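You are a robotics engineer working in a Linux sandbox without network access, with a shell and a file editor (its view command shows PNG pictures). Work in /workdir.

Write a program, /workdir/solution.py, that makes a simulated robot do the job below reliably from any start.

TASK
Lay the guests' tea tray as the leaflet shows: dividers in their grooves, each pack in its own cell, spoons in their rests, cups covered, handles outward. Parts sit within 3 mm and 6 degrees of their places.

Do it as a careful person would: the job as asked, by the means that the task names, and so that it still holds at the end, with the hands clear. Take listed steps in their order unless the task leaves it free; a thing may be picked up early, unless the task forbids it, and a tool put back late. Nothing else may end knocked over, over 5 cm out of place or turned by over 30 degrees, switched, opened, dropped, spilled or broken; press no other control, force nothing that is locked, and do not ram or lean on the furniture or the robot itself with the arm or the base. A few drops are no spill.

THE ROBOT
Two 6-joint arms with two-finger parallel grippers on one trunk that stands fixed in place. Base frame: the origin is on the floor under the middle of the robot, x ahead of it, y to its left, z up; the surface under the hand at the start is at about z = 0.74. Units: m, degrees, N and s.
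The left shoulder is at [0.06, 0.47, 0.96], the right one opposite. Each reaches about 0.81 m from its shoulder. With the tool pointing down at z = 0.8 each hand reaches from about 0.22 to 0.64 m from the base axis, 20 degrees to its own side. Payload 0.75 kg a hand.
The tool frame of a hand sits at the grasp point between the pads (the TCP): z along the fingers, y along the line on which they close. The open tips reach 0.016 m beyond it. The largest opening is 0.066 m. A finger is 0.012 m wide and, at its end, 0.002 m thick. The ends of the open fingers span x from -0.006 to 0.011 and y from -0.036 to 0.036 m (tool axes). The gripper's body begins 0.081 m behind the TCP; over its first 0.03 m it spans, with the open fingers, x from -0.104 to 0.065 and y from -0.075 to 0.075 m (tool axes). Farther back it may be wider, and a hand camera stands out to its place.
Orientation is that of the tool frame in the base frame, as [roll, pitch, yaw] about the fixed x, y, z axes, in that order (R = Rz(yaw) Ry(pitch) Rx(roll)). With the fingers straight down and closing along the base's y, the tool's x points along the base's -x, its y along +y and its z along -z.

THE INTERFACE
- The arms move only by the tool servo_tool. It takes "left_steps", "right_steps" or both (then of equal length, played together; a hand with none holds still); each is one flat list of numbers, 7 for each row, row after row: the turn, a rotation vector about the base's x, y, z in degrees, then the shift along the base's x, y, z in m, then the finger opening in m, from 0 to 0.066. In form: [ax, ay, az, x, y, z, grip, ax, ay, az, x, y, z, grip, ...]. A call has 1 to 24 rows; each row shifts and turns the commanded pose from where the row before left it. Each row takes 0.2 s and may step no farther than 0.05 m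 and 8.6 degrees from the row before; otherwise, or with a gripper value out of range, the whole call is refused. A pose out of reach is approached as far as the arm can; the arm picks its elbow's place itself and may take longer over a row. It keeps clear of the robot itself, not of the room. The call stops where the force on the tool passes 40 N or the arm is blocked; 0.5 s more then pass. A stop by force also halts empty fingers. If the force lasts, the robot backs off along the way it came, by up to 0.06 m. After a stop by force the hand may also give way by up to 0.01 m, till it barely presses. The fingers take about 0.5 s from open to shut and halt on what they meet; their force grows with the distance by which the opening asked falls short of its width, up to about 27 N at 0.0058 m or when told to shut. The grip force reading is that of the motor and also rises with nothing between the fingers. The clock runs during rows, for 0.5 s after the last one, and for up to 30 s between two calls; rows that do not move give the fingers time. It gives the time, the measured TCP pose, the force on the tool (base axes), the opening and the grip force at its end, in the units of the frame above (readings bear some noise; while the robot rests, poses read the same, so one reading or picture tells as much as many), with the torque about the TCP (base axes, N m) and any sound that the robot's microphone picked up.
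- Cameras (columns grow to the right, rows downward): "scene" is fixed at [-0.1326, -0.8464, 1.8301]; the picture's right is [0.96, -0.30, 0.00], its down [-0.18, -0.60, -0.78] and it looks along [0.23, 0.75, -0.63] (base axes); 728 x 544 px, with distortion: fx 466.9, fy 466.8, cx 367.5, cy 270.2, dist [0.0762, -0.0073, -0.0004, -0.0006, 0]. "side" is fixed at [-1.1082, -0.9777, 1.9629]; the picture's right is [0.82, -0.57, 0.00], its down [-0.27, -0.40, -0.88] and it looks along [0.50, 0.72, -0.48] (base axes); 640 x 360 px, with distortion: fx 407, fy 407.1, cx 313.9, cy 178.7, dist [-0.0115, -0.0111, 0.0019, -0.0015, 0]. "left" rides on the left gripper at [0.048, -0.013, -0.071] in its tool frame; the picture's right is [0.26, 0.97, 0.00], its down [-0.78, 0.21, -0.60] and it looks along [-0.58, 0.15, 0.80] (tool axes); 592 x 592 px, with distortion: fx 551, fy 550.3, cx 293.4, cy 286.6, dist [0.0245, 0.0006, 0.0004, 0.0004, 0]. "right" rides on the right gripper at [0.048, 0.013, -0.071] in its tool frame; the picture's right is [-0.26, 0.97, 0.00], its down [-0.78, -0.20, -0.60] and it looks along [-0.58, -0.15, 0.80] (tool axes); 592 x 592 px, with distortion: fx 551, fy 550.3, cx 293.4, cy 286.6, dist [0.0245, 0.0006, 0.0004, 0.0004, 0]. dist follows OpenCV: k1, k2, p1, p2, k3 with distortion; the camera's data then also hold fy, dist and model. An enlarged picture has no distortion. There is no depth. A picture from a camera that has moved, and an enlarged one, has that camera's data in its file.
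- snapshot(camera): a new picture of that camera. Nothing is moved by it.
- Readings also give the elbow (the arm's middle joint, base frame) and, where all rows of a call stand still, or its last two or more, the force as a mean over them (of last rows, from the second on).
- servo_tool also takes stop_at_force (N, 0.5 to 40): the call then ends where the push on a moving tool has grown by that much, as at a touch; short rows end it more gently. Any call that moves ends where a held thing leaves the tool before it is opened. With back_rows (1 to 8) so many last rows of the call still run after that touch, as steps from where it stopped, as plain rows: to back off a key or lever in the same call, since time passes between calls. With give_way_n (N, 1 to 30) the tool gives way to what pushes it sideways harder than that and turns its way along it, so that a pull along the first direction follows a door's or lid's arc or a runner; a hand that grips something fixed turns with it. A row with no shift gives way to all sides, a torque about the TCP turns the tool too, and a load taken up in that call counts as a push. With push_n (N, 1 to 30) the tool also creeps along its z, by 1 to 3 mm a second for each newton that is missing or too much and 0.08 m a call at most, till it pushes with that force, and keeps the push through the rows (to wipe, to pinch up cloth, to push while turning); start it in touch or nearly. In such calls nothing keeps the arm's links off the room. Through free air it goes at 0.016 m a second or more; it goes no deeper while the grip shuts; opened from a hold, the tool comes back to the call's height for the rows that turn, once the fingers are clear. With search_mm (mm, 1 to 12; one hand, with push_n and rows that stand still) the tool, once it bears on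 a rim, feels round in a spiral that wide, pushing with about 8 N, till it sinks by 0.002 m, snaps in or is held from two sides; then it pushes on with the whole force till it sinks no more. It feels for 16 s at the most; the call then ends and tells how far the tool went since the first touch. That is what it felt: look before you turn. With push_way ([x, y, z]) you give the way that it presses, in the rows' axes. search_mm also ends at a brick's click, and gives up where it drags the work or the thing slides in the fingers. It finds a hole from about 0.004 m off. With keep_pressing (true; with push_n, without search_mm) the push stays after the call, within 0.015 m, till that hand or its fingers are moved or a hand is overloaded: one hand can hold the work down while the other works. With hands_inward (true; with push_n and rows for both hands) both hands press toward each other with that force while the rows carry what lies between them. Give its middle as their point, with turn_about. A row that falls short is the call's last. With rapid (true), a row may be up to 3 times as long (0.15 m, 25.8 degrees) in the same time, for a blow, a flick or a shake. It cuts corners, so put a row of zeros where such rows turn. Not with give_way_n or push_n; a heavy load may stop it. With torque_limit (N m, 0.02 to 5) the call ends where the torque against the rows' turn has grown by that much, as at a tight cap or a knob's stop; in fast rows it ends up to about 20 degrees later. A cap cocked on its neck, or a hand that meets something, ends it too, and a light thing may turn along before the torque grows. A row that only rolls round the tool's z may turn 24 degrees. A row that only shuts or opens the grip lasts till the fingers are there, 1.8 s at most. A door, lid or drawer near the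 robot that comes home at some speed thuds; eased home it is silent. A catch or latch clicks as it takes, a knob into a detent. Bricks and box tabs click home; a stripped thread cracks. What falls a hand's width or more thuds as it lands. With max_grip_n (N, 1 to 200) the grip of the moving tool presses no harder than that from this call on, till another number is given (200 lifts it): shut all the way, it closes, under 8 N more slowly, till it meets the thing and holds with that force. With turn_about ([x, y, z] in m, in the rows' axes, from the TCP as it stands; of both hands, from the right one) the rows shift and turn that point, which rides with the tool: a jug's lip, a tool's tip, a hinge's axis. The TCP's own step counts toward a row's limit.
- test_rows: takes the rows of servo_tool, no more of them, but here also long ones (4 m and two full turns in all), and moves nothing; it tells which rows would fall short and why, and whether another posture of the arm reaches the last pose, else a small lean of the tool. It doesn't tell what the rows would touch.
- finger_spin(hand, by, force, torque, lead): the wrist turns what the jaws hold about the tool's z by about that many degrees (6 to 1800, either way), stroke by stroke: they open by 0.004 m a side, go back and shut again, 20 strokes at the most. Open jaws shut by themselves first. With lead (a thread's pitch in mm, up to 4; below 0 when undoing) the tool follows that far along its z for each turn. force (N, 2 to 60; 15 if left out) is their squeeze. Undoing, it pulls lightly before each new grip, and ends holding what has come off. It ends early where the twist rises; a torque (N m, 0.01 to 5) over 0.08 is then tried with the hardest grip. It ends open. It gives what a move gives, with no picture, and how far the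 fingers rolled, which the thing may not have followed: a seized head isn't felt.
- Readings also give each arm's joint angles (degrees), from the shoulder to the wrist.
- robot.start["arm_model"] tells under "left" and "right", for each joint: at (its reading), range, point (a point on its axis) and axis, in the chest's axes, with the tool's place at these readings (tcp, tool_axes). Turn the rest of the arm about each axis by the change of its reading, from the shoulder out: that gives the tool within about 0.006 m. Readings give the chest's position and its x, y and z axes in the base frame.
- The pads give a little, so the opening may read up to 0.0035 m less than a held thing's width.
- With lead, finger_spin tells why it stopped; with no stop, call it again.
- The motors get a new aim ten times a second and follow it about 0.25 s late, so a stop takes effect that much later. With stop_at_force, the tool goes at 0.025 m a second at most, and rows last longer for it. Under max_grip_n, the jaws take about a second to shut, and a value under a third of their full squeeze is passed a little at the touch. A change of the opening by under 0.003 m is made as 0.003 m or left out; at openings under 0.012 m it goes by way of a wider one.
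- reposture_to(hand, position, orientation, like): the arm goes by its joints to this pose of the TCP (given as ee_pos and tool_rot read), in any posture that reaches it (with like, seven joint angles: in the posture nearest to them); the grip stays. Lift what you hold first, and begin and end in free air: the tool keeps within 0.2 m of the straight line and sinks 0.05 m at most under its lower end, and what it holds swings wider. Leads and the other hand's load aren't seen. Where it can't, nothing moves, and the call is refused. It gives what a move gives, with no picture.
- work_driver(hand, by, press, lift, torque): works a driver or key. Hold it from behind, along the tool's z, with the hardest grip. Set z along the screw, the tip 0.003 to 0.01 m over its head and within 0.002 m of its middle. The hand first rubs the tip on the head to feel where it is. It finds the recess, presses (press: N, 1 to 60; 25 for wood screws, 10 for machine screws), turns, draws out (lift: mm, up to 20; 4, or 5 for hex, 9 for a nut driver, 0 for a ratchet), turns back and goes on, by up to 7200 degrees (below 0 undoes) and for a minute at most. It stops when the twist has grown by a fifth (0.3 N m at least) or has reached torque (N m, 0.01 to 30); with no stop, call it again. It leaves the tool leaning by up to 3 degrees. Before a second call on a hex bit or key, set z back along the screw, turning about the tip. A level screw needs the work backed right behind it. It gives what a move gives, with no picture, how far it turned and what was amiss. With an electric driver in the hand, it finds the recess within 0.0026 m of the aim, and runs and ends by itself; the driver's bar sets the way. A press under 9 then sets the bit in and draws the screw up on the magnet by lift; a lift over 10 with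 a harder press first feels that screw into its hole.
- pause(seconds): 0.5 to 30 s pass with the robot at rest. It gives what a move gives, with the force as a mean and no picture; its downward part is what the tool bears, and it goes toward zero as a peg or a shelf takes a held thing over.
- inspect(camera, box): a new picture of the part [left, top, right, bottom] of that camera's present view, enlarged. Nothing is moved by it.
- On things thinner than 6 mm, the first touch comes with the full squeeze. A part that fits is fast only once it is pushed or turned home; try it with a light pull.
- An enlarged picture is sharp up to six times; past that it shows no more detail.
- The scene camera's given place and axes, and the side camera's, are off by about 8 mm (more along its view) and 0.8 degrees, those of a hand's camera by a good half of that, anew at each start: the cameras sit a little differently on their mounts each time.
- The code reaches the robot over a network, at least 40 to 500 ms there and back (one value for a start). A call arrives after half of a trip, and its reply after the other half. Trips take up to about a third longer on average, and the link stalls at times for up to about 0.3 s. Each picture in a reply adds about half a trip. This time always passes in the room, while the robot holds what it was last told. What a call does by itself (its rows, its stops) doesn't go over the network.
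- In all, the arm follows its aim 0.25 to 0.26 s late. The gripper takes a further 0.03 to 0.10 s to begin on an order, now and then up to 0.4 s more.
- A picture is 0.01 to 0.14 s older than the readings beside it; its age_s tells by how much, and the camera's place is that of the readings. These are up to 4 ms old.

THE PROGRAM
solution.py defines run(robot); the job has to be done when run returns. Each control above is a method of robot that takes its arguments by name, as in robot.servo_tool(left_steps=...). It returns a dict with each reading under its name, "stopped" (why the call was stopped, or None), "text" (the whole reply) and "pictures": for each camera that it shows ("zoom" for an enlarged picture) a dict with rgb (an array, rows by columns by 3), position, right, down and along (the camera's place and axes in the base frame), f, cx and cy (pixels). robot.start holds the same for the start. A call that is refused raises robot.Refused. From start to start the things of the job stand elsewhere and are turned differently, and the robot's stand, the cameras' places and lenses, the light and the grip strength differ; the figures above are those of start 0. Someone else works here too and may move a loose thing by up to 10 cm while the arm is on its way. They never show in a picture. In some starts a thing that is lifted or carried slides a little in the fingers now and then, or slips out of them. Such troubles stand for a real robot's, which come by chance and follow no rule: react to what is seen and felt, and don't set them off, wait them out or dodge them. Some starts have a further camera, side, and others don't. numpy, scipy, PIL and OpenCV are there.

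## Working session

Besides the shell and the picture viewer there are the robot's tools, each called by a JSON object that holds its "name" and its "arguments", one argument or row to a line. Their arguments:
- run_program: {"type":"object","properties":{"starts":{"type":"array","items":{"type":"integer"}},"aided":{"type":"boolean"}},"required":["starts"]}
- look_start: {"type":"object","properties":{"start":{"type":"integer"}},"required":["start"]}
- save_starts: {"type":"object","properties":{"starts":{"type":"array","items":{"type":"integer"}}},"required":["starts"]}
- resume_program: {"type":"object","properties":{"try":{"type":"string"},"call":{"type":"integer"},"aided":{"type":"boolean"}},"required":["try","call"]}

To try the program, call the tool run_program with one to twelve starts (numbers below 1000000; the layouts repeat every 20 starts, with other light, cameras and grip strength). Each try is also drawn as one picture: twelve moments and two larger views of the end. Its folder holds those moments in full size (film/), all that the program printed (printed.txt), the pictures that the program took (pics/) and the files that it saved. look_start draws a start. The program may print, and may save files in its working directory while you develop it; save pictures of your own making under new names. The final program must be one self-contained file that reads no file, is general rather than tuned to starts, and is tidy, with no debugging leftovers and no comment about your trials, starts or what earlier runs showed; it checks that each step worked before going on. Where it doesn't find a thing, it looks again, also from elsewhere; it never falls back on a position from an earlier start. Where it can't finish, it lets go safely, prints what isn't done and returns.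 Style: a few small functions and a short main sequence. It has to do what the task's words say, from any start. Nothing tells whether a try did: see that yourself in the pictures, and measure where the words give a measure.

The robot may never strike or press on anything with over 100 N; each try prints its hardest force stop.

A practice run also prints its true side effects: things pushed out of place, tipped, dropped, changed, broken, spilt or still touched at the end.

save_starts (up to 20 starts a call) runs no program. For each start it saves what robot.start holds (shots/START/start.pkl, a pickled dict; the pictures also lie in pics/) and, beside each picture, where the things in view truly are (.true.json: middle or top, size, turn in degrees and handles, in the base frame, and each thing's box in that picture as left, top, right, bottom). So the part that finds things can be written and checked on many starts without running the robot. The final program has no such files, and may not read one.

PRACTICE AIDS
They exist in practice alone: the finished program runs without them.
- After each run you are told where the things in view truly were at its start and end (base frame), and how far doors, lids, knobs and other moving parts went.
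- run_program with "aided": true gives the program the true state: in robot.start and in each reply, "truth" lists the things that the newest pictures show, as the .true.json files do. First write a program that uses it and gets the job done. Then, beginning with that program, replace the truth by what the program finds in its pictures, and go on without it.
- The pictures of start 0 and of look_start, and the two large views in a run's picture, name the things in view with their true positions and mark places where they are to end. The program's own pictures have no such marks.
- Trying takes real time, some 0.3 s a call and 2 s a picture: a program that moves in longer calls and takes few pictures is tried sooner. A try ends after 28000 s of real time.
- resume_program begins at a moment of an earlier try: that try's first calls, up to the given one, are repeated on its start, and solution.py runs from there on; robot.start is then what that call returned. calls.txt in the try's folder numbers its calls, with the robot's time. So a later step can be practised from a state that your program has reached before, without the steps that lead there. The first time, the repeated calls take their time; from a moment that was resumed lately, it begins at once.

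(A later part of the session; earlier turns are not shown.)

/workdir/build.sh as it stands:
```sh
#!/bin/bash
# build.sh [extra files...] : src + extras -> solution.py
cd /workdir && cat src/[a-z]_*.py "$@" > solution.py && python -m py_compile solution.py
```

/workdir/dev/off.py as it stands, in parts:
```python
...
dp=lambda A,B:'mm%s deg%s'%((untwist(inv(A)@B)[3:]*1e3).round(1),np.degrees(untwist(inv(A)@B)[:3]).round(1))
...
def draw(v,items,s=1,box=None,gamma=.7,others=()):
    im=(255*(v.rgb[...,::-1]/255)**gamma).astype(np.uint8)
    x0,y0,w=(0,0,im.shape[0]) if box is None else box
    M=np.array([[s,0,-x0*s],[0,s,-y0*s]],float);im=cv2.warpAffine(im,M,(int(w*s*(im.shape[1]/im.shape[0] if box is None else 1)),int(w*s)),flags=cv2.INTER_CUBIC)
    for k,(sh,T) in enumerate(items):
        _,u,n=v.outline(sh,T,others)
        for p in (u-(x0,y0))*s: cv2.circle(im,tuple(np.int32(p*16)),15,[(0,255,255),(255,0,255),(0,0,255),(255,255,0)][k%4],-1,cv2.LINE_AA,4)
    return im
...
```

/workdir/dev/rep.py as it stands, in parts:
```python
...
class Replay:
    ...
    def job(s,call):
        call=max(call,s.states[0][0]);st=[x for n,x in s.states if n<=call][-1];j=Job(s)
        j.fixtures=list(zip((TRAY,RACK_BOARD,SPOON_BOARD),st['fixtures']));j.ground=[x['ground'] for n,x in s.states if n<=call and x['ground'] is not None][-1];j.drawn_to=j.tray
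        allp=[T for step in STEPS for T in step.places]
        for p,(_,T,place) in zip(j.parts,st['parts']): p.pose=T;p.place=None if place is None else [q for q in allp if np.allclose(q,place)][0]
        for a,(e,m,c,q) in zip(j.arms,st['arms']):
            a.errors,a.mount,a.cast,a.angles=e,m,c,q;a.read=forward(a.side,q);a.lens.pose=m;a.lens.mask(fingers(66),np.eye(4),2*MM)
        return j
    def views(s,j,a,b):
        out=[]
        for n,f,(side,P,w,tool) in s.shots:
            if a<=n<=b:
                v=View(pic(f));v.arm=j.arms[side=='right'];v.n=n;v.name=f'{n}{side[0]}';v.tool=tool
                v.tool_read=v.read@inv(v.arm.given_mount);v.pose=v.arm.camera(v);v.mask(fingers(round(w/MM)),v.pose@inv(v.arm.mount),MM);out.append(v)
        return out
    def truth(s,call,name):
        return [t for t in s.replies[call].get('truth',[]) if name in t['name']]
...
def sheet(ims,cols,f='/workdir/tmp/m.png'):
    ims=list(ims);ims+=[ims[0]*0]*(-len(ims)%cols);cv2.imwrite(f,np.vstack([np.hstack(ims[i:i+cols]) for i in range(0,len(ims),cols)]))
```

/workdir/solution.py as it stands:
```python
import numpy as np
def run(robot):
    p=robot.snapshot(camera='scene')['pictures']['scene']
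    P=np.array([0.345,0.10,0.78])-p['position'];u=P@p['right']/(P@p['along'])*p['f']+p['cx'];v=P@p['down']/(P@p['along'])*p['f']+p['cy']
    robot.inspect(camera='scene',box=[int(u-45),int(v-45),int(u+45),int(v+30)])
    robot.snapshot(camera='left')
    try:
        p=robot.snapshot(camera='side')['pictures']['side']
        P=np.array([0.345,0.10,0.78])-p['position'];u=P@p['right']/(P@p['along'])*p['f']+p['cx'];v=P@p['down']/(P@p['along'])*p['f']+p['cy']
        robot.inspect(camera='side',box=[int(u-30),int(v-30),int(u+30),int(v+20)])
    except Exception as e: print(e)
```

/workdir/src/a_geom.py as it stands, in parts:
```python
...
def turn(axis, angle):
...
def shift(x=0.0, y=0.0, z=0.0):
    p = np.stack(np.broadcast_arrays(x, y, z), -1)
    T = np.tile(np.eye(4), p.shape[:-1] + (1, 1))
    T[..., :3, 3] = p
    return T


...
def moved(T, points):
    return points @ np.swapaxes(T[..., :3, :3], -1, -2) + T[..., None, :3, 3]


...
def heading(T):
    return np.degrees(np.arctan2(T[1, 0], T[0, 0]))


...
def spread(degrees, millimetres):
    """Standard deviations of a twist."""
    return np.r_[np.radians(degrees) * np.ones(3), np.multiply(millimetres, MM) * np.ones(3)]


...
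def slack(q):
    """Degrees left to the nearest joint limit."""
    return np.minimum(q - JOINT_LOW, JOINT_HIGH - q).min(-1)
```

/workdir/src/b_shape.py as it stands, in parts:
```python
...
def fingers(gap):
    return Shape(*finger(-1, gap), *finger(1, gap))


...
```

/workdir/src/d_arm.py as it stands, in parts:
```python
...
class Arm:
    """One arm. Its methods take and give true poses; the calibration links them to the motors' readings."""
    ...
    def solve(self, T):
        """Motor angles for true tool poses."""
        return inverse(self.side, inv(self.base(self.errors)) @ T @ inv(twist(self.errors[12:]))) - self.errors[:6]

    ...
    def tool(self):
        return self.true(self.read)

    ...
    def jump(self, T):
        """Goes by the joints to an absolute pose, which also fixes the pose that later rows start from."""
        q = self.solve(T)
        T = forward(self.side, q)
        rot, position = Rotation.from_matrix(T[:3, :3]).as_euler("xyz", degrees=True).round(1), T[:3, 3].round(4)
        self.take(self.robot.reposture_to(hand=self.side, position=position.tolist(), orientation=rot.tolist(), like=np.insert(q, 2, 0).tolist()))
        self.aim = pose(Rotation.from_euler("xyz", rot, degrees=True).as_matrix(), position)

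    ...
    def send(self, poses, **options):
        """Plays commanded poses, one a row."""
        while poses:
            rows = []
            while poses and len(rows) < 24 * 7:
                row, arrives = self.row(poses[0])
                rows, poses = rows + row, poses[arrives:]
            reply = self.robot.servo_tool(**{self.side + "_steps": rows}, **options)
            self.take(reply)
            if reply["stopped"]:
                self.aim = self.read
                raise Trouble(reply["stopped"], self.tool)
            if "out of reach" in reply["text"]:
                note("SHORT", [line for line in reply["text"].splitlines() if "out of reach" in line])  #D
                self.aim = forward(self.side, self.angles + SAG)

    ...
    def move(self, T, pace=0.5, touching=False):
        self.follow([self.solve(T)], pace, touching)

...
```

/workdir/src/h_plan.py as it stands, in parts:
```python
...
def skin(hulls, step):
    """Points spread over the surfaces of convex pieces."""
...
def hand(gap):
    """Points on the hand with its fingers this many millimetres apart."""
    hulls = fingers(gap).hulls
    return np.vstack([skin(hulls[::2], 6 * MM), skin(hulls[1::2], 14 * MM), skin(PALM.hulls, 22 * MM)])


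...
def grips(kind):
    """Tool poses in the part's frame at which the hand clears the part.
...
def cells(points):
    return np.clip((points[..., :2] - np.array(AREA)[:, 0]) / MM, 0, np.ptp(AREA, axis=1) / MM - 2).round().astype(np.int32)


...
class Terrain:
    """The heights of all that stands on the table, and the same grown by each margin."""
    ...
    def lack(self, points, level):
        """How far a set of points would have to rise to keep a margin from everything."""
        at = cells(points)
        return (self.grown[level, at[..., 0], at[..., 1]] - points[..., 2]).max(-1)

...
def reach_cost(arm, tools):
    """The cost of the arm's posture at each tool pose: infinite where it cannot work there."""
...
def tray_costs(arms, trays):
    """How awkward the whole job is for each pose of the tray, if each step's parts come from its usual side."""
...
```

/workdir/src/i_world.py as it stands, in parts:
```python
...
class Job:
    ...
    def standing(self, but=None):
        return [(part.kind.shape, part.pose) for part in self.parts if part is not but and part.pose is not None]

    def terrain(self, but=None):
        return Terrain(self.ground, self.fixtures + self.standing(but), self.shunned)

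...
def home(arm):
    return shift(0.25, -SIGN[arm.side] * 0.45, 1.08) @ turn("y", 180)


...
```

View /workdir/tmp/m.png

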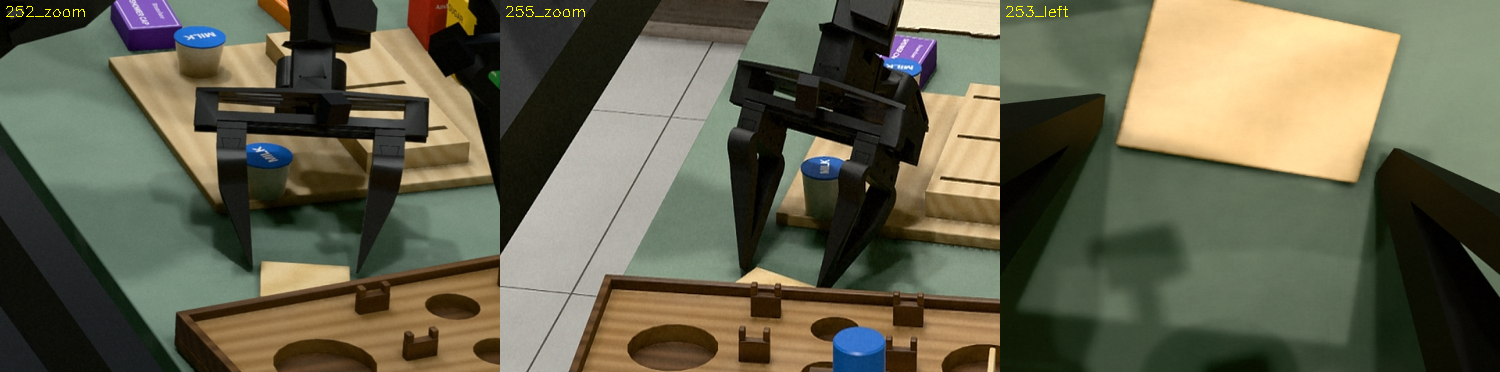

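```bash
cd /workdir && sed -i 's/poses\[arrives:\]/poses[int(arrives):]/' src/d_arm.py && cat > tmp/q.py <<'EOF'
import sys;sys.path.insert(0,'dev')
from rep import *
R=Replay('024_start7');j=R.job(0)
for c in range(100,220):
    t=R.truth(c,'green')
    if t and t[0]['centre'][0]>0.597: print('board moved by call',c);break
R=Replay('024_start8');j=R.job(0);a=j.arms[1]
open('dev/e21.py','w').write(f'''
def run(robot):
    a=Arm(robot,"right");a.errors=np.array({a.errors.tolist()});a.jump(home(a))
    for lean in (0,-20,-34,-42,20,34,44):
        G=turn("y",180+lean);low=moved(G,TIP_CORNERS)[:,2].min();at=lambda h:shift(0.40+0.002*lean,-0.53,TABLE+h-low)@G
        if slack(a.solve(at(0)))<2: print(lean,"no");continue
        a.move(at(0.06),1);a.move(at(0.02));a.move(at(0.013));line=""
        try:
            for h in (10,8,6,4,2,0,-2,-4):
                a.move(at(h*MM),0.3,True);line+=" %d:%.1f(%.0f)"%(h,(moved(a.tool,TIP_CORNERS)[:,2].min()-TABLE)*1e3,a.force[2])
                if a.force[2]>22: break
        except Trouble as t: line+=str(t)[:40]
        print(lean,"xdown %.2f"%-a.tool[2,0],line);a.move(at(0.06))
note=keep=lambda *a:None
''')
EOF
python3 tmp/q.py; ./build.sh dev/e21.py
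```

```text
board moved by call 100
```

{"name": "resume_program", "arguments": {
  "try": "024_start8",
  "call": 2
}}

```text
start 8: the program crashed; ended at 4 s after 0 calls; force stops 0; side effects: none; picture: runs/026_start8/film.png
truly, at the start (base frame, m): tea tray middle [0.513, 0.022, 0.765], turned -90.0 degrees; divider middle [0.458, 0.435, 0.772], turned -92.0 degrees; divider middle [0.456, 0.36, 0.772], turned -92.0 degrees; divider middle [0.454, 0.285, 0.772], turned -92.0 degrees; green tea pack middle [0.602, 0.31, 0.781], turned -146.0 degrees; breakfast tea pack middle [0.577, 0.46, 0.781], turned 3.0 degrees; coffee pack middle [0.582, 0.237, 0.781], turned 3.0 degrees; sugar pack middle [0.581, 0.39, 0.781], turned -100.0 degrees; tea cup middle [0.554, -0.23, 0.781], turned -94.0 degrees; cup cover middle [0.422, -0.418, 0.761], turned 95.0 degrees; milk portion middle [0.394, 0.374, 0.762], turned 86.0 degrees; coffee spoon middle [0.371, -0.199, 0.761], turned -94.0 degrees; tea cup middle [0.558, -0.411, 0.781], turned -159.0 degrees; cup cover middle [0.317, -0.413, 0.761], turned 117.0 degrees; milk portion middle [0.523, 0.386, 0.762], turned 176.0 degrees; coffee spoon middle [0.368, -0.254, 0.761], turned -94.0 degrees
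truly, at the end (base frame, m): tea tray middle [0.513, 0.022, 0.765], turned -90.0 degrees; divider middle [0.458, 0.435, 0.772], turned -92.0 degrees; divider middle [0.456, 0.36, 0.772], turned -92.0 degrees; divider middle [0.454, 0.285, 0.772], turned -92.0 degrees; green tea pack middle [0.602, 0.31, 0.781], turned -146.0 degrees; breakfast tea pack middle [0.577, 0.46, 0.781], turned 3.0 degrees; coffee pack middle [0.582, 0.237, 0.781], turned 3.0 degrees; sugar pack middle [0.581, 0.39, 0.781], turned -100.0 degrees; tea cup middle [0.554, -0.23, 0.781], turned -94.0 degrees; cup cover middle [0.422, -0.418, 0.761], turned 95.0 degrees; milk portion middle [0.394, 0.374, 0.762], turned 86.0 degrees; coffee spoon middle [0.371, -0.199, 0.761], turned -94.0 degrees; tea cup middle [0.558, -0.411, 0.781], turned -159.0 degrees; cup cover middle [0.317, -0.413, 0.761], turned 117.0 degrees; milk portion middle [0.523, 0.386, 0.762], turned 176.0 degrees; coffee spoon middle [0.368, -0.254, 0.761], turned -94.0 degrees
Traceback (most recent call last):
  File "solution.py", line 1588, in run
    a=Arm(robot,"right");a.errors=np.array([0.9143459920072956, 0.2921068060089405, -0.42791151229670416, -0.09504856128115875, -2.500613853913256, 1.122159341575445, -0.0015285901593119682, -0.0006272809305282262, 4.003245615424053e-07, -0.0001741699141916181, -0.0017431854183970889, 0.0008992720242400905, -0.00494687364211675, -1.3588934326744477e-05, 0.00012072826690001256, -0.0008469056145046234, 0.00038384003455026536, 0.00013677991219413044]);a.jump(home(a))
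  File "solution.py", line 435, in __init__
    self.lens = View(robot.start["pictures"][side])
                     ~~~~~~~~~~~~~~~~~~~~~~~^^^^^^
KeyError: 'right'
```

{"name": "run_program", "arguments": {
  "starts": [8]
}}

```text
start 8: the program ran to its end; ended at 59 s after 49 calls; force stops 0; side effects: none; picture: runs/027_start8/film.png
truly, at the start (base frame, m): tea tray middle [0.513, 0.022, 0.765], turned -90.0 degrees; divider middle [0.458, 0.435, 0.772], turned -92.0 degrees; divider middle [0.456, 0.36, 0.772], turned -92.0 degrees; divider middle [0.454, 0.285, 0.772], turned -92.0 degrees; green tea pack middle [0.602, 0.31, 0.781], turned -146.0 degrees; breakfast tea pack middle [0.577, 0.46, 0.781], turned 3.0 degrees; coffee pack middle [0.582, 0.237, 0.781], turned 3.0 degrees; sugar pack middle [0.581, 0.39, 0.781], turned -100.0 degrees; tea cup middle [0.554, -0.23, 0.781], turned -94.0 degrees; cup cover middle [0.422, -0.418, 0.761], turned 95.0 degrees; milk portion middle [0.394, 0.374, 0.762], turned 86.0 degrees; coffee spoon middle [0.371, -0.199, 0.761], turned -94.0 degrees; tea cup middle [0.558, -0.411, 0.781], turned -159.0 degrees; cup cover middle [0.317, -0.413, 0.761], turned 117.0 degrees; milk portion middle [0.523, 0.386, 0.762], turned 176.0 degrees; coffee spoon middle [0.368, -0.254, 0.761], turned -94.0 degrees
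truly, at the end (base frame, m): tea tray middle [0.513, 0.022, 0.765], turned -90.0 degrees; divider middle [0.458, 0.435, 0.772], turned -92.0 degrees; divider middle [0.456, 0.36, 0.772], turned -92.0 degrees; divider middle [0.454, 0.285, 0.772], turned -92.0 degrees; green tea pack middle [0.602, 0.31, 0.781], turned -146.0 degrees; breakfast tea pack middle [0.577, 0.46, 0.781], turned 3.0 degrees; coffee pack middle [0.582, 0.237, 0.781], turned 3.0 degrees; sugar pack middle [0.581, 0.39, 0.781], turned -100.0 degrees; tea cup middle [0.554, -0.23, 0.781], turned -94.0 degrees; cup cover middle [0.422, -0.418, 0.761], turned 95.0 degrees; milk portion middle [0.394, 0.374, 0.762], turned 86.0 degrees; coffee spoon middle [0.371, -0.199, 0.761], turned -94.0 degrees; tea cup middle [0.558, -0.411, 0.781], turned -159.0 degrees; cup cover middle [0.317, -0.413, 0.761], turned 117.0 degrees; milk portion middle [0.523, 0.386, 0.762], turned 176.0 degrees; coffee spoon middle [0.368, -0.254, 0.761], turned -94.0 degrees
0 xdown 0.01  10:10.9(2) 8:8.4(2) 6:6.3(1) 4:3.9(3) 2:1.9(4) 0:1.8(11) -2:1.7(18) -4:1.7(23)
-20 no
-34 no
-42 no
20 xdown -0.34  10:10.9(1) 8:8.4(1) 6:5.2(1) 4:2.4(2) 2:2.4(3) 0:2.1(13) -2:2.1(16) -4:2.1(18)
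34 xdown -0.55  10:10.3(2) 8:7.7(1) 6:7.4(2) 4:4.0(2) 2:2.7(3) 0:2.6(5) -2:2.5(15) -4:2.4(13)
44 xdown -0.70  10:9.0(0) 8:7.8(1) 6:5.3(1) 4:3.7(2) 2:2.5(4) 0:2.2(8) -2:2.3(10) -4:2.2(12)
```

```bash
cd /workdir && python3 - <<'EOF'
s=open('dev/e21.py').read()
s=s.replace('for lean in (0,-20,-34,-42,20,34,44):','for lean,yaw in ((-10,120),(-20,120),(-27,120),(-34,120),(-40,120),(-34,90),(34,-60)):').replace('G=turn("y",180+lean)','G=turn("z",yaw)@turn("y",180+lean)').replace('0.40+0.002*lean,-0.53','0.44,-0.54')
s=s.replace('''                if a.force[2]>22: break''','''                if a.force[2]>14: break''').replace('print(lean,"xdown','print(lean,a.angles.round(),"xdown')
open('dev/e21.py','w').write(s)
EOF
./build.sh dev/e21.py; cat > tmp/q.py <<'EOF'
import sys;sys.path.insert(0,'dev')
from rep import *
R=Replay('024_start8');j=R.job(0);a=j.arms[1];ter=j.terrain()
for yaw in (120,-120,90,-90,150,-150):
  for lean in(-20,-34,-40):
    G=turn("z",yaw)@turn("y",180+lean);T=shift(.44,-.54,TABLE+.003-moved(G,TIP_CORNERS)[:,2].min())@G
    print(yaw,lean,slack(a.solve(T)).round(),ter.lack(moved(T,hand(66)[hand(66)[:,2]<-.03]),0).round(3),end=' | ')
  print()
EOF
python3 tmp/q.py
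```

```text
120 -20 20.0 -0.042 | 120 -34 15.0 -0.033 | 120 -40 14.0 -0.028 | 
-120 -20 35.0 -0.042 | -120 -34 26.0 -0.033 | -120 -40 24.0 -0.028 | 
90 -20 36.0 -0.042 | 90 -34 27.0 -0.033 | 90 -40 24.0 -0.028 | 
-90 -20 32.0 -0.042 | -90 -34 35.0 -0.023 | -90 -40 30.0 -0.012 | 
150 -20 -0.0 -0.042 | 150 -34 -1.0 -0.033 | 150 -40 -2.0 -0.028 | 
-150 -20 16.0 -0.042 | -150 -34 12.0 -0.033 | -150 -40 12.0 -0.028 | 
```

{"name": "run_program", "arguments": {
  "starts": [8]
}}

```text
start 8: the program ran to its end; ended at 101 s after 81 calls; force stops 0; side effects: none; picture: runs/028_start8/film.png
truly, at the start (base frame, m): tea tray middle [0.513, 0.022, 0.765], turned -90.0 degrees; divider middle [0.458, 0.435, 0.772], turned -92.0 degrees; divider middle [0.456, 0.36, 0.772], turned -92.0 degrees; divider middle [0.454, 0.285, 0.772], turned -92.0 degrees; green tea pack middle [0.602, 0.31, 0.781], turned -146.0 degrees; breakfast tea pack middle [0.577, 0.46, 0.781], turned 3.0 degrees; coffee pack middle [0.582, 0.237, 0.781], turned 3.0 degrees; sugar pack middle [0.581, 0.39, 0.781], turned -100.0 degrees; tea cup middle [0.554, -0.23, 0.781], turned -94.0 degrees; cup cover middle [0.422, -0.418, 0.761], turned 95.0 degrees; milk portion middle [0.394, 0.374, 0.762], turned 86.0 degrees; coffee spoon middle [0.371, -0.199, 0.761], turned -94.0 degrees; tea cup middle [0.558, -0.411, 0.781], turned -159.0 degrees; cup cover middle [0.317, -0.413, 0.761], turned 117.0 degrees; milk portion middle [0.523, 0.386, 0.762], turned 176.0 degrees; coffee spoon middle [0.368, -0.254, 0.761], turned -94.0 degrees
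truly, at the end (base frame, m): tea tray middle [0.513, 0.022, 0.765], turned -90.0 degrees; divider middle [0.458, 0.435, 0.772], turned -92.0 degrees; divider middle [0.456, 0.36, 0.772], turned -92.0 degrees; divider middle [0.454, 0.285, 0.772], turned -92.0 degrees; green tea pack middle [0.602, 0.31, 0.781], turned -146.0 degrees; breakfast tea pack middle [0.577, 0.46, 0.781], turned 3.0 degrees; coffee pack middle [0.582, 0.237, 0.781], turned 3.0 degrees; sugar pack middle [0.581, 0.39, 0.781], turned -100.0 degrees; tea cup middle [0.554, -0.23, 0.781], turned -94.0 degrees; cup cover middle [0.422, -0.418, 0.761], turned 95.0 degrees; milk portion middle [0.394, 0.374, 0.762], turned 86.0 degrees; coffee spoon middle [0.371, -0.199, 0.761], turned -94.0 degrees; tea cup middle [0.558, -0.411, 0.781], turned -159.0 degrees; cup cover middle [0.317, -0.413, 0.761], turned 117.0 degrees; milk portion middle [0.523, 0.386, 0.762], turned 176.0 degrees; coffee spoon middle [0.368, -0.254, 0.761], turned -94.0 degrees
-10 [ -15.   32.  107.   10.   51. -142.] xdown 0.17  10:10.8(2) 8:8.6(1) 6:6.0(2) 4:4.0(2) 2:2.1(2) 0:2.0(8) -2:2.0(14)
-20 [ -18.   37.  100.   16.   62. -148.] xdown 0.34  10:10.4(2) 8:8.7(1) 6:6.0(2) 4:4.0(1) 2:1.9(6) 0:1.9(8) -2:1.8(14)
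-27 [ -20.   40.   95.   19.   69. -151.] xdown 0.45  10:10.9(2) 8:9.4(1) 6:6.9(2) 4:3.9(2) 2:2.2(2) 0:2.2(7) -2:2.1(13) -4:2.1(15)
-34 [ -22.   44.   91.   22.   76. -152.] xdown 0.55  10:10.6(2) 8:8.7(2) 6:6.6(1) 4:6.4(1) 2:3.6(3) 0:2.2(4) -2:2.1(8) -4:1.9(16)
-40 [ -23.   48.   86.   24.   84. -155.] xdown 0.65  10:7.7(0) 8:7.6(-2) 6:5.3(1) 4:3.0(2) 2:1.9(7) 0:1.9(9) -2:1.8(19)
-34 [ -26.   38.  103.   36.   63. -141.] xdown 0.56  10:8.8(2) 8:6.9(1) 6:5.7(2) 4:3.3(2) 2:1.9(5) 0:1.9(9) -2:1.9(15)
34 [-22.  45.  90.  22.  77.  27.] xdown -0.56  10:9.6(2) 8:7.4(2) 6:5.7(2) 4:3.1(1) 2:2.6(3) 0:2.4(8) -2:2.2(14) -4:2.6(16)
```

```bash
cd /workdir && cat > tmp/q.py <<'EOF'
import sys;sys.path.insert(0,'dev')
from rep import *
ims=[]
for n in (7,8,1,3,6):
    R=Replay(f'024_start{n}');j=R.job(0);vs=R.views(j,0,44)
    for a in j.arms:
        own=[v for v in vs if v.arm is a];still=copy.copy(own[0]);still.rgb=np.minimum(np.sort([v.rgb for v in own],0)[-2],110);still.pose,still.blind=a.given_mount,0*still.blind
        fits=[fit(fingers(66),shift(*s),[still],(12,8,5,3,2,1,1),spread(.4,5)) for s in itertools.product((-6*MM,0,6*MM),repeat=3)];fits.sort(key=lambda f:-f[1])
        print(n,a.side,(a.errors[15:]*1e3).round(1),(a.errors[9:12]*1e3).round(1),dp(np.eye(4),fits[0][0]),round(fits[0][1],2),np.sqrt(np.diag(inv(fits[0][2])))[3:]*1e3,np.degrees(np.sqrt(np.diag(inv(fits[0][2])))[:3]).round(2))
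        if n==7 or n==8: still.rgb=np.uint8(still.rgb*2.3);ims.append(cv2.resize(draw(still,[(fingers(66),fits[0][0])]),(400,400)))
sheet(ims,4)
EOF
python3 tmp/q.py
```

```text
7 left [ 0.7 -1.7 -2.1] [-0.   1.2  3.2] mm[-5.4 -1.3 -1.1] deg[-0.3  0.2 -1.1] 0.72 [0.038 0.048 0.115] [0.16 0.18 0.1 ]
7 right [-0.8  0.4 -0.3] [ 0.  -1.2  0.7] mm[-7.1 -0.9 -2.6] deg[-0.3  0.2  0. ] 0.86 [0.037 0.041 0.095] [0.12 0.14 0.1 ]
8 left [-1.1  0.2  0.4] [0.2 1.7 1.3] mm[-4.2 -2.  -0.3] deg[0.4 0.2 0.1] 0.88 [0.031 0.043 0.085] [0.12 0.15 0.09]
8 right [-0.8  0.4  0.1] [-0.2 -1.7  0.9] mm[ 0.9 -1.1  5.3] deg[-0.   0.3  0.4] 0.88 [0.03  0.031 0.094] [0.1  0.13 0.07]
1 left [-0.9  0.8  0. ] [-0.1  1.1 -0.6] mm[-6.9  6.8  1. ] deg[ 0.2 -0.3  0.5] 0.87 [0.04  0.034 0.099] [0.11 0.13 0.09]
1 right [-0.6  0.4  0.2] [ 0.1 -1.1  0.2] mm[ 9.5  4.4 -5. ] deg[-0.5  0.1 -0.3] 0.85 [0.024 0.053 0.082] [0.15 0.16 0.08]
3 left [-0.7 -0.6 -0.4] [ 0.  -0.1  0.1] mm[ 0.8 -1.5  0.5] deg[0.2 0.2 0.6] 0.87 [0.029 0.037 0.09 ] [0.12 0.14 0.08]
3 right [-1.   0.1  0.2] [-0.   0.1  1.9] mm[ 7.4  4.  -6.6] deg[-0.3  0.1 -0.4] 0.84 [0.026 0.06  0.084] [0.16 0.18 0.09]
6 left [-0.   0.7 -0.1] [-0.   0.1 -0.2] mm[ 0.7 -5.7 -0.9] deg[-0.  -0.2  0.2] 0.85 [0.032 0.055 0.078] [0.15 0.18 0.09]
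6 right [-0.   0.4  0.1] [ 0.  -0.1  0.9] mm[ 1.  -3.7  3.1] deg[-0.   0.8 -0.4] 0.88 [0.032 0.031 0.099] [0.1  0.12 0.08]
```

View /workdir/tmp/m.png

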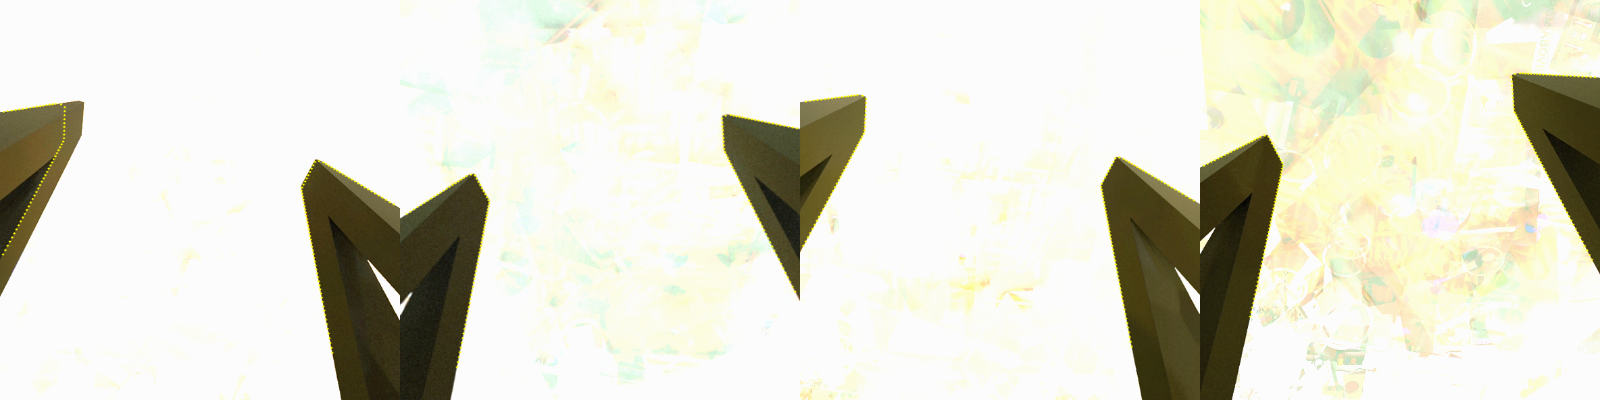

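```bash
cd /workdir; cat > tmp/q.py <<'EOF'
import sys;sys.path.insert(0,'dev')
from rep import *
R=Replay('024_start7');j=R.job(0);t0=j.tray;print(t0[:2,3],heading(t0),j.fixtures[1][1][:2,3],j.fixtures[2][1][:2,3])
ter=Terrain(j.ground,j.fixtures[1:]+j.standing());outline=skin(TRAY.hulls[:1],10*MM)*(1,1,0);g=grips(DIVIDERS)
for dyaw in (0,-20,20):
 for dx in (-.03,-.045):
  for dy in (0.03,0.045,0.06,.075):
    T=shift(dx,dy)@t0@turn('z',dyaw);at=cells(moved(T,outline));free=(ter.grown[1,at[:,0],at[:,1]]<TABLE+.006).all();over=(ter.heights[at[:,0],at[:,1]]>TABLE+MM).mean()
    c=[[float((reach_cost(a,T@p@DIVIDERS.twins[:,None]@g.tool)+g.cost).min().round(1)) for p in STEPS[0].places] for a in j.arms]
    print(dyaw,dx,dy,free,round(over,2),c,tray_costs(j.arms,[T]).round())
print(tray_costs(j.arms,[shift(-.03,-.06)@t0]))
EOF
python3 tmp/q.py
```

```text
[ 0.47  -0.015] -176.02343796159667 [0.496 0.313] [ 0.474 -0.349]
0 -0.03 0.03 True 0.0 [[inf, 7.0, 5.4], [1.5, 0.9, 0.6]] [158.]
0 -0.03 0.045 True 0.0 [[inf, 6.1, 4.9], [1.8, 1.2, 0.8]] [162.]
0 -0.03 0.06 False 0.0 [[inf, 5.7, 2.9], [2.3, 1.3, 0.9]] [58.]
0 -0.03 0.075 False 0.01 [[7.2, 3.4, 2.0], [2.7, 1.7, 1.1]] [52.]
0 -0.045 0.03 False 0.01 [[inf, 6.0, 5.0], [1.2, 0.8, 0.6]] [153.]
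0 -0.045 0.045 False 0.01 [[8.4, 5.6, 3.5], [1.5, 0.9, 0.7]] [53.]
0 -0.045 0.06 False 0.01 [[6.8, 4.1, 2.2], [1.8, 1.2, 0.8]] [50.]
0 -0.045 0.075 False 0.01 [[5.2, 2.7, 1.6], [2.4, 1.4, 0.9]] [48.]
-20 -0.03 0.03 False 0.0 [[inf, 3.8, 2.1], [0.9, 0.7, 0.6]] [48.]
-20 -0.03 0.045 False 0.0 [[6.0, 2.8, 1.7], [1.2, 0.8, 0.6]] [44.]
-20 -0.03 0.06 False 0.01 [[4.0, 2.3, 1.3], [1.5, 1.0, 0.8]] [40.]
-20 -0.03 0.075 False 0.02 [[3.1, 1.7, 1.1], [2.0, 1.4, 1.0]] [41.]
-20 -0.045 0.03 False 0.02 [[7.2, 3.3, 1.8], [0.8, 0.6, 0.5]] [42.]
-20 -0.045 0.045 False 0.02 [[4.8, 2.5, 1.5], [0.9, 0.7, 0.6]] [37.]
-20 -0.045 0.06 False 0.02 [[3.4, 1.9, 1.2], [1.2, 0.8, 0.7]] [34.]
-20 -0.045 0.075 False 0.02 [[2.5, 1.6, 1.0], [1.5, 1.1, 0.8]] [30.]
20 -0.03 0.03 False 0.01 [[5.9, 5.2, 4.7], [2.1, 1.2, 0.8]] [150.]
20 -0.03 0.045 False 0.02 [[5.4, 4.8, 4.5], [2.4, 1.5, 0.9]] [149.]
20 -0.03 0.06 False 0.03 [[5.2, 4.6, 4.3], [3.0, 1.7, 1.0]] [148.]
20 -0.03 0.075 False 0.05 [[4.8, 4.5, 4.1], [3.6, 2.1, 1.2]] [149.]
20 -0.045 0.03 False 0.02 [[5.3, 4.8, 4.5], [1.7, 1.1, 0.7]] [144.]
20 -0.045 0.045 False 0.03 [[5.1, 4.6, 4.3], [2.1, 1.2, 0.8]] [147.]
20 -0.045 0.06 False 0.04 [[4.7, 4.4, 4.1], [2.4, 1.5, 1.0]] [147.]
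20 -0.045 0.075 False 0.07 [[4.6, 4.2, 4.0], [3.1, 1.7, 1.1]] [147.]
[152.074]
```

```bash
cd /workdir && awk '/CARRY divider/{n++} n==1' runs/024_start8/notes.txt | cut -c6-100 | sed -n 6,60p
```

```text
#81   gripped 56.00 mm[0.7 -0.5 1.0] deg[0.3 -0.1 0.1]
#83   held 0.55 10 mm[1.3 0.1 -5.1] deg[0.2 -0.8 0.1]
#83   tray 0.72 252 mm[0.1 0.1 0.1] deg[0.0 -0.0 0.0]
#85   held 0.70 1 mm[-0.0 -0.0 0.2] deg[-0.0 -0.0 0.1]
#85   tray 0.69 252 mm[0.1 0.1 0.1] deg[0.0 -0.0 -0.0]
#88    trim 3 [ 0.17  0.13 -0.25] [-0.   -1.19 -0.28]
#89    enter [ 1.03  0.33 -0.21] [-2.5  2.4  5.5]
#90    enter [ 1.2  -0.07 -0.32] [-7.3  7.4  7.1]
#92    trim 1 [-0.27 -2.77  0.5 ] [ 0.   -1.44 -0.14]
#93   held 0.69 1 mm[-0.3 0.1 0.2] deg[0.1 0.4 0.0]
#93   tray 0.68 240 mm[0.3 -0.0 0.1] deg[0.0 -0.0 0.0]
#102    trim 9 [ 0.2  -0.16 -0.32] [-0.02 -1.73 -0.11]
#103    enter [-0.46  0.29 -0.58] [-3.8  4.2  1.7]
#104    enter [-0.45  0.18 -0.68] [-2.5  1.6  4.1]
#105    trim 1 [-0.2  -0.06  0.3 ] [-0.02 -1.82 -0.11]
#106   held 0.69 1 mm[0.5 0.1 0.0] deg[0.1 -0.6 0.0]
#106   tray 0.69 246 mm[-0.4 -0.2 0.1] deg[0.0 -0.0 -0.0]
#112    trim 6 [-0.2   0.32 -0.24] [ 0.02 -1.67 -0.31]
#113    enter [ 0.27 -0.66  0.61] [ 1.8 -2.4  1.7]
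#114    enter [-1.93  0.25 -3.03] [-5.   6.  -0.7]
#115    lower 20.98 mm[1.2 -0.5 21.5] deg[-0.2 -0.2 0.0] [ 3.1 -2.1  1.3]
#116    lower 14.98 mm[0.1 -1.3 15.9] deg[-0.1 0.2 -0.1] [-4.1  3.3  1.4]
#117    lower 8.99 mm[0.9 -0.5 12.7] deg[0.1 0.0 -0.0] [-0.7 -0.2  2.7]
#117   lowered to 12.65 try 3 mm[0.9 -0.5 12.7] deg[0.1 0.0 -0.0]
#119    trim 1 [-1.03 -1.76  0.14] [-0.03 -1.85 -0.31]
#120   held 0.58 1 mm[-0.7 -0.0 0.1] deg[-0.0 0.9 -0.0]
#120   tray 0.70 255 mm[0.2 0.7 0.0] deg[-0.0 -0.0 -0.2]
#130    trim 9 [-0.31  0.07 -0.48] [-0.49 -1.89 -0.24]
#131    enter [-0.08 -0.94  0.39] [-3.6  3.4  2.3]
#132    enter [-0.08 -0.94  0.3 ] [-4.3  1.3  1.4]
#134    trim 1 [-0.9   1.76 -1.13] [-0.56 -2.05 -0.1 ]
#135   held 0.60 1 mm[-1.6 -0.2 0.1] deg[-0.1 1.9 0.0]
#135   tray 0.68 237 mm[1.1 1.8 0.1] deg[-0.0 -0.0 -0.4]
#146    trim 9 [-0.12 -0.03 -0.68] [-0.9  -1.32 -0.44]
#147    enter [-0.37  0.62 -1.42] [-1.9  0.4  2. ]
#148    enter [-0.52  0.56 -3.01] [-2.1  0.6  2.8]
#149    lower 3.32 mm[-0.3 -1.0 4.0] deg[-0.4 -0.2 0.1] [ 0.4 -3.   2.4]
#150    lower -3.00 mm[-0.3 -0.8 0.4] deg[-0.4 -0.1 0.1] [-4.3  2.2  5.7]
#150   lowered to 0.41 try 5 mm[-0.3 -0.8 0.4] deg[-0.4 -0.1 0.1]
#153   tray 0.75 300 mm[0.0 -0.1 0.0] deg[0.0 -0.0 0.0]
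#153   confirm divider 0.69 68 mm[-0.0 0.3 -0.0] deg[-0.1 -0.4 0.1]
#153   off divider [-0.03  0.26 -0.02] 0.41
```

```bash
cd /workdir && cat > tmp/q.py <<'EOF'
import sys;sys.path.insert(0,'dev')
from rep import *
R=Replay('024_start8');C=[x for x in R.raw if x[0]!='keep']
for c in range(624,630):
    n,k,r=C[c]
    if n=='servo_tool': print(c,len(k['right_steps'])//7,np.reshape(k['right_steps'],(-1,7))[:3].tolist() if c>627 else '',r['right_joint angles'],r['right_ee_pos'],r['right_tool_rot'])
print([l for l in C[629][2]['text'].splitlines() if 'reach' in l])
EOF
python3 tmp/q.py; sed -n '/#609 CARRY/,/SHORT/p' runs/024_start8/notes.txt | cut -c1-140
```

```text
624 3  [64.8, 62.6, 0.0, 35.3, -7.9, 64.2, -158.3] [0.3604, 0.11, 0.816] [179.2, -19.4, 45.5]
625 1  [64.8, 64.2, 0.0, 29.3, -8.1, 64.3, -158.2] [0.3684, 0.1264, 0.8355] [-179.5, -23.5, 45.0]
626 1  [64.8, 65.6, 0.0, 22.1, -8.0, 66.4, -158.4] [0.3745, 0.139, 0.8642] [-178.0, -27.0, 44.2]
627 1  [64.9, 66.0, 0.0, 14.5, -7.8, 66.5, -158.6] [0.3808, 0.1556, 0.9112] [-175.0, -33.5, 43.0]
628 1 [[0.0, -0.0, 0.0, 0.0, 0.0, 0.0, 0.066]] [64.9, 66.7, 0.0, 15.9, -8.1, 65.4, -158.4] [0.3808, 0.155, 0.8945] [-175.7, -32.6, 43.3]
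629 5 [[-5.6, 2.9, 0.4, -0.0054, -0.01, -0.0341, 0.066], [-0.0, 0.0, -0.1, -0.0034, -0.0037, 0.0109, 0.066], [-0.0, 0.0, 0.0, -0.0084, -0.0106, 0.0197, 0.066]] [64.9, 66.7, 0.0, 16.2, -8.1, 65.4, -158.4] [0.3804, 0.1544, 0.8925] [-175.8, -32.3, 43.4]
['right hand out of reach, approached as far as the arm can: row 1 (row 1: the arm is stretched; short by 0.034 m and 6.0 degrees)']
 706 #609 CARRY cup right 2.85 [ 0.51 -0.32] 0.07 [0.36 0.13] 0.00 lean [23.95 24.  ] 60 
 711 #611   confirm cup 0.61 56 mm[-0.2 -0.3 0.5] deg[-0.0 -0.0 -0.4]
 713 #612    trim 0 [-1.73 -1.16 -0.02] [-0.22 -0.62  0.32]
 713 #613   confirm cup 0.59 78 mm[0.5 -0.0 -0.1] deg[0.1 0.1 0.1]
 716 #616    trim 2 [-0.39 -0.73  0.84] [-0.35 -0.62  0.44]
 718 #617   gripped 59.10 mm[0.4 -0.8 -0.0] deg[0.1 0.2 -0.0]
 730 #621   held 0.65 1 mm[-0.3 0.5 -0.2] deg[0.1 -0.1 0.1]
 730 #621   tray 0.55 88 mm[0.6 0.2 0.0] deg[-0.0 0.0 -0.0]
 732 #623   held 0.68 1 mm[-0.0 0.1 0.0] deg[0.1 0.0 0.1]
 732 #623   tray 0.49 107 mm[-0.0 0.1 0.0] deg[-0.0 0.0 -0.0]
 738 #629 SHORT ['right hand out of reach, approached as far as the arm can: row 1 (row 1: the arm is stretched; short by 0.034 m and 6.0 de
```

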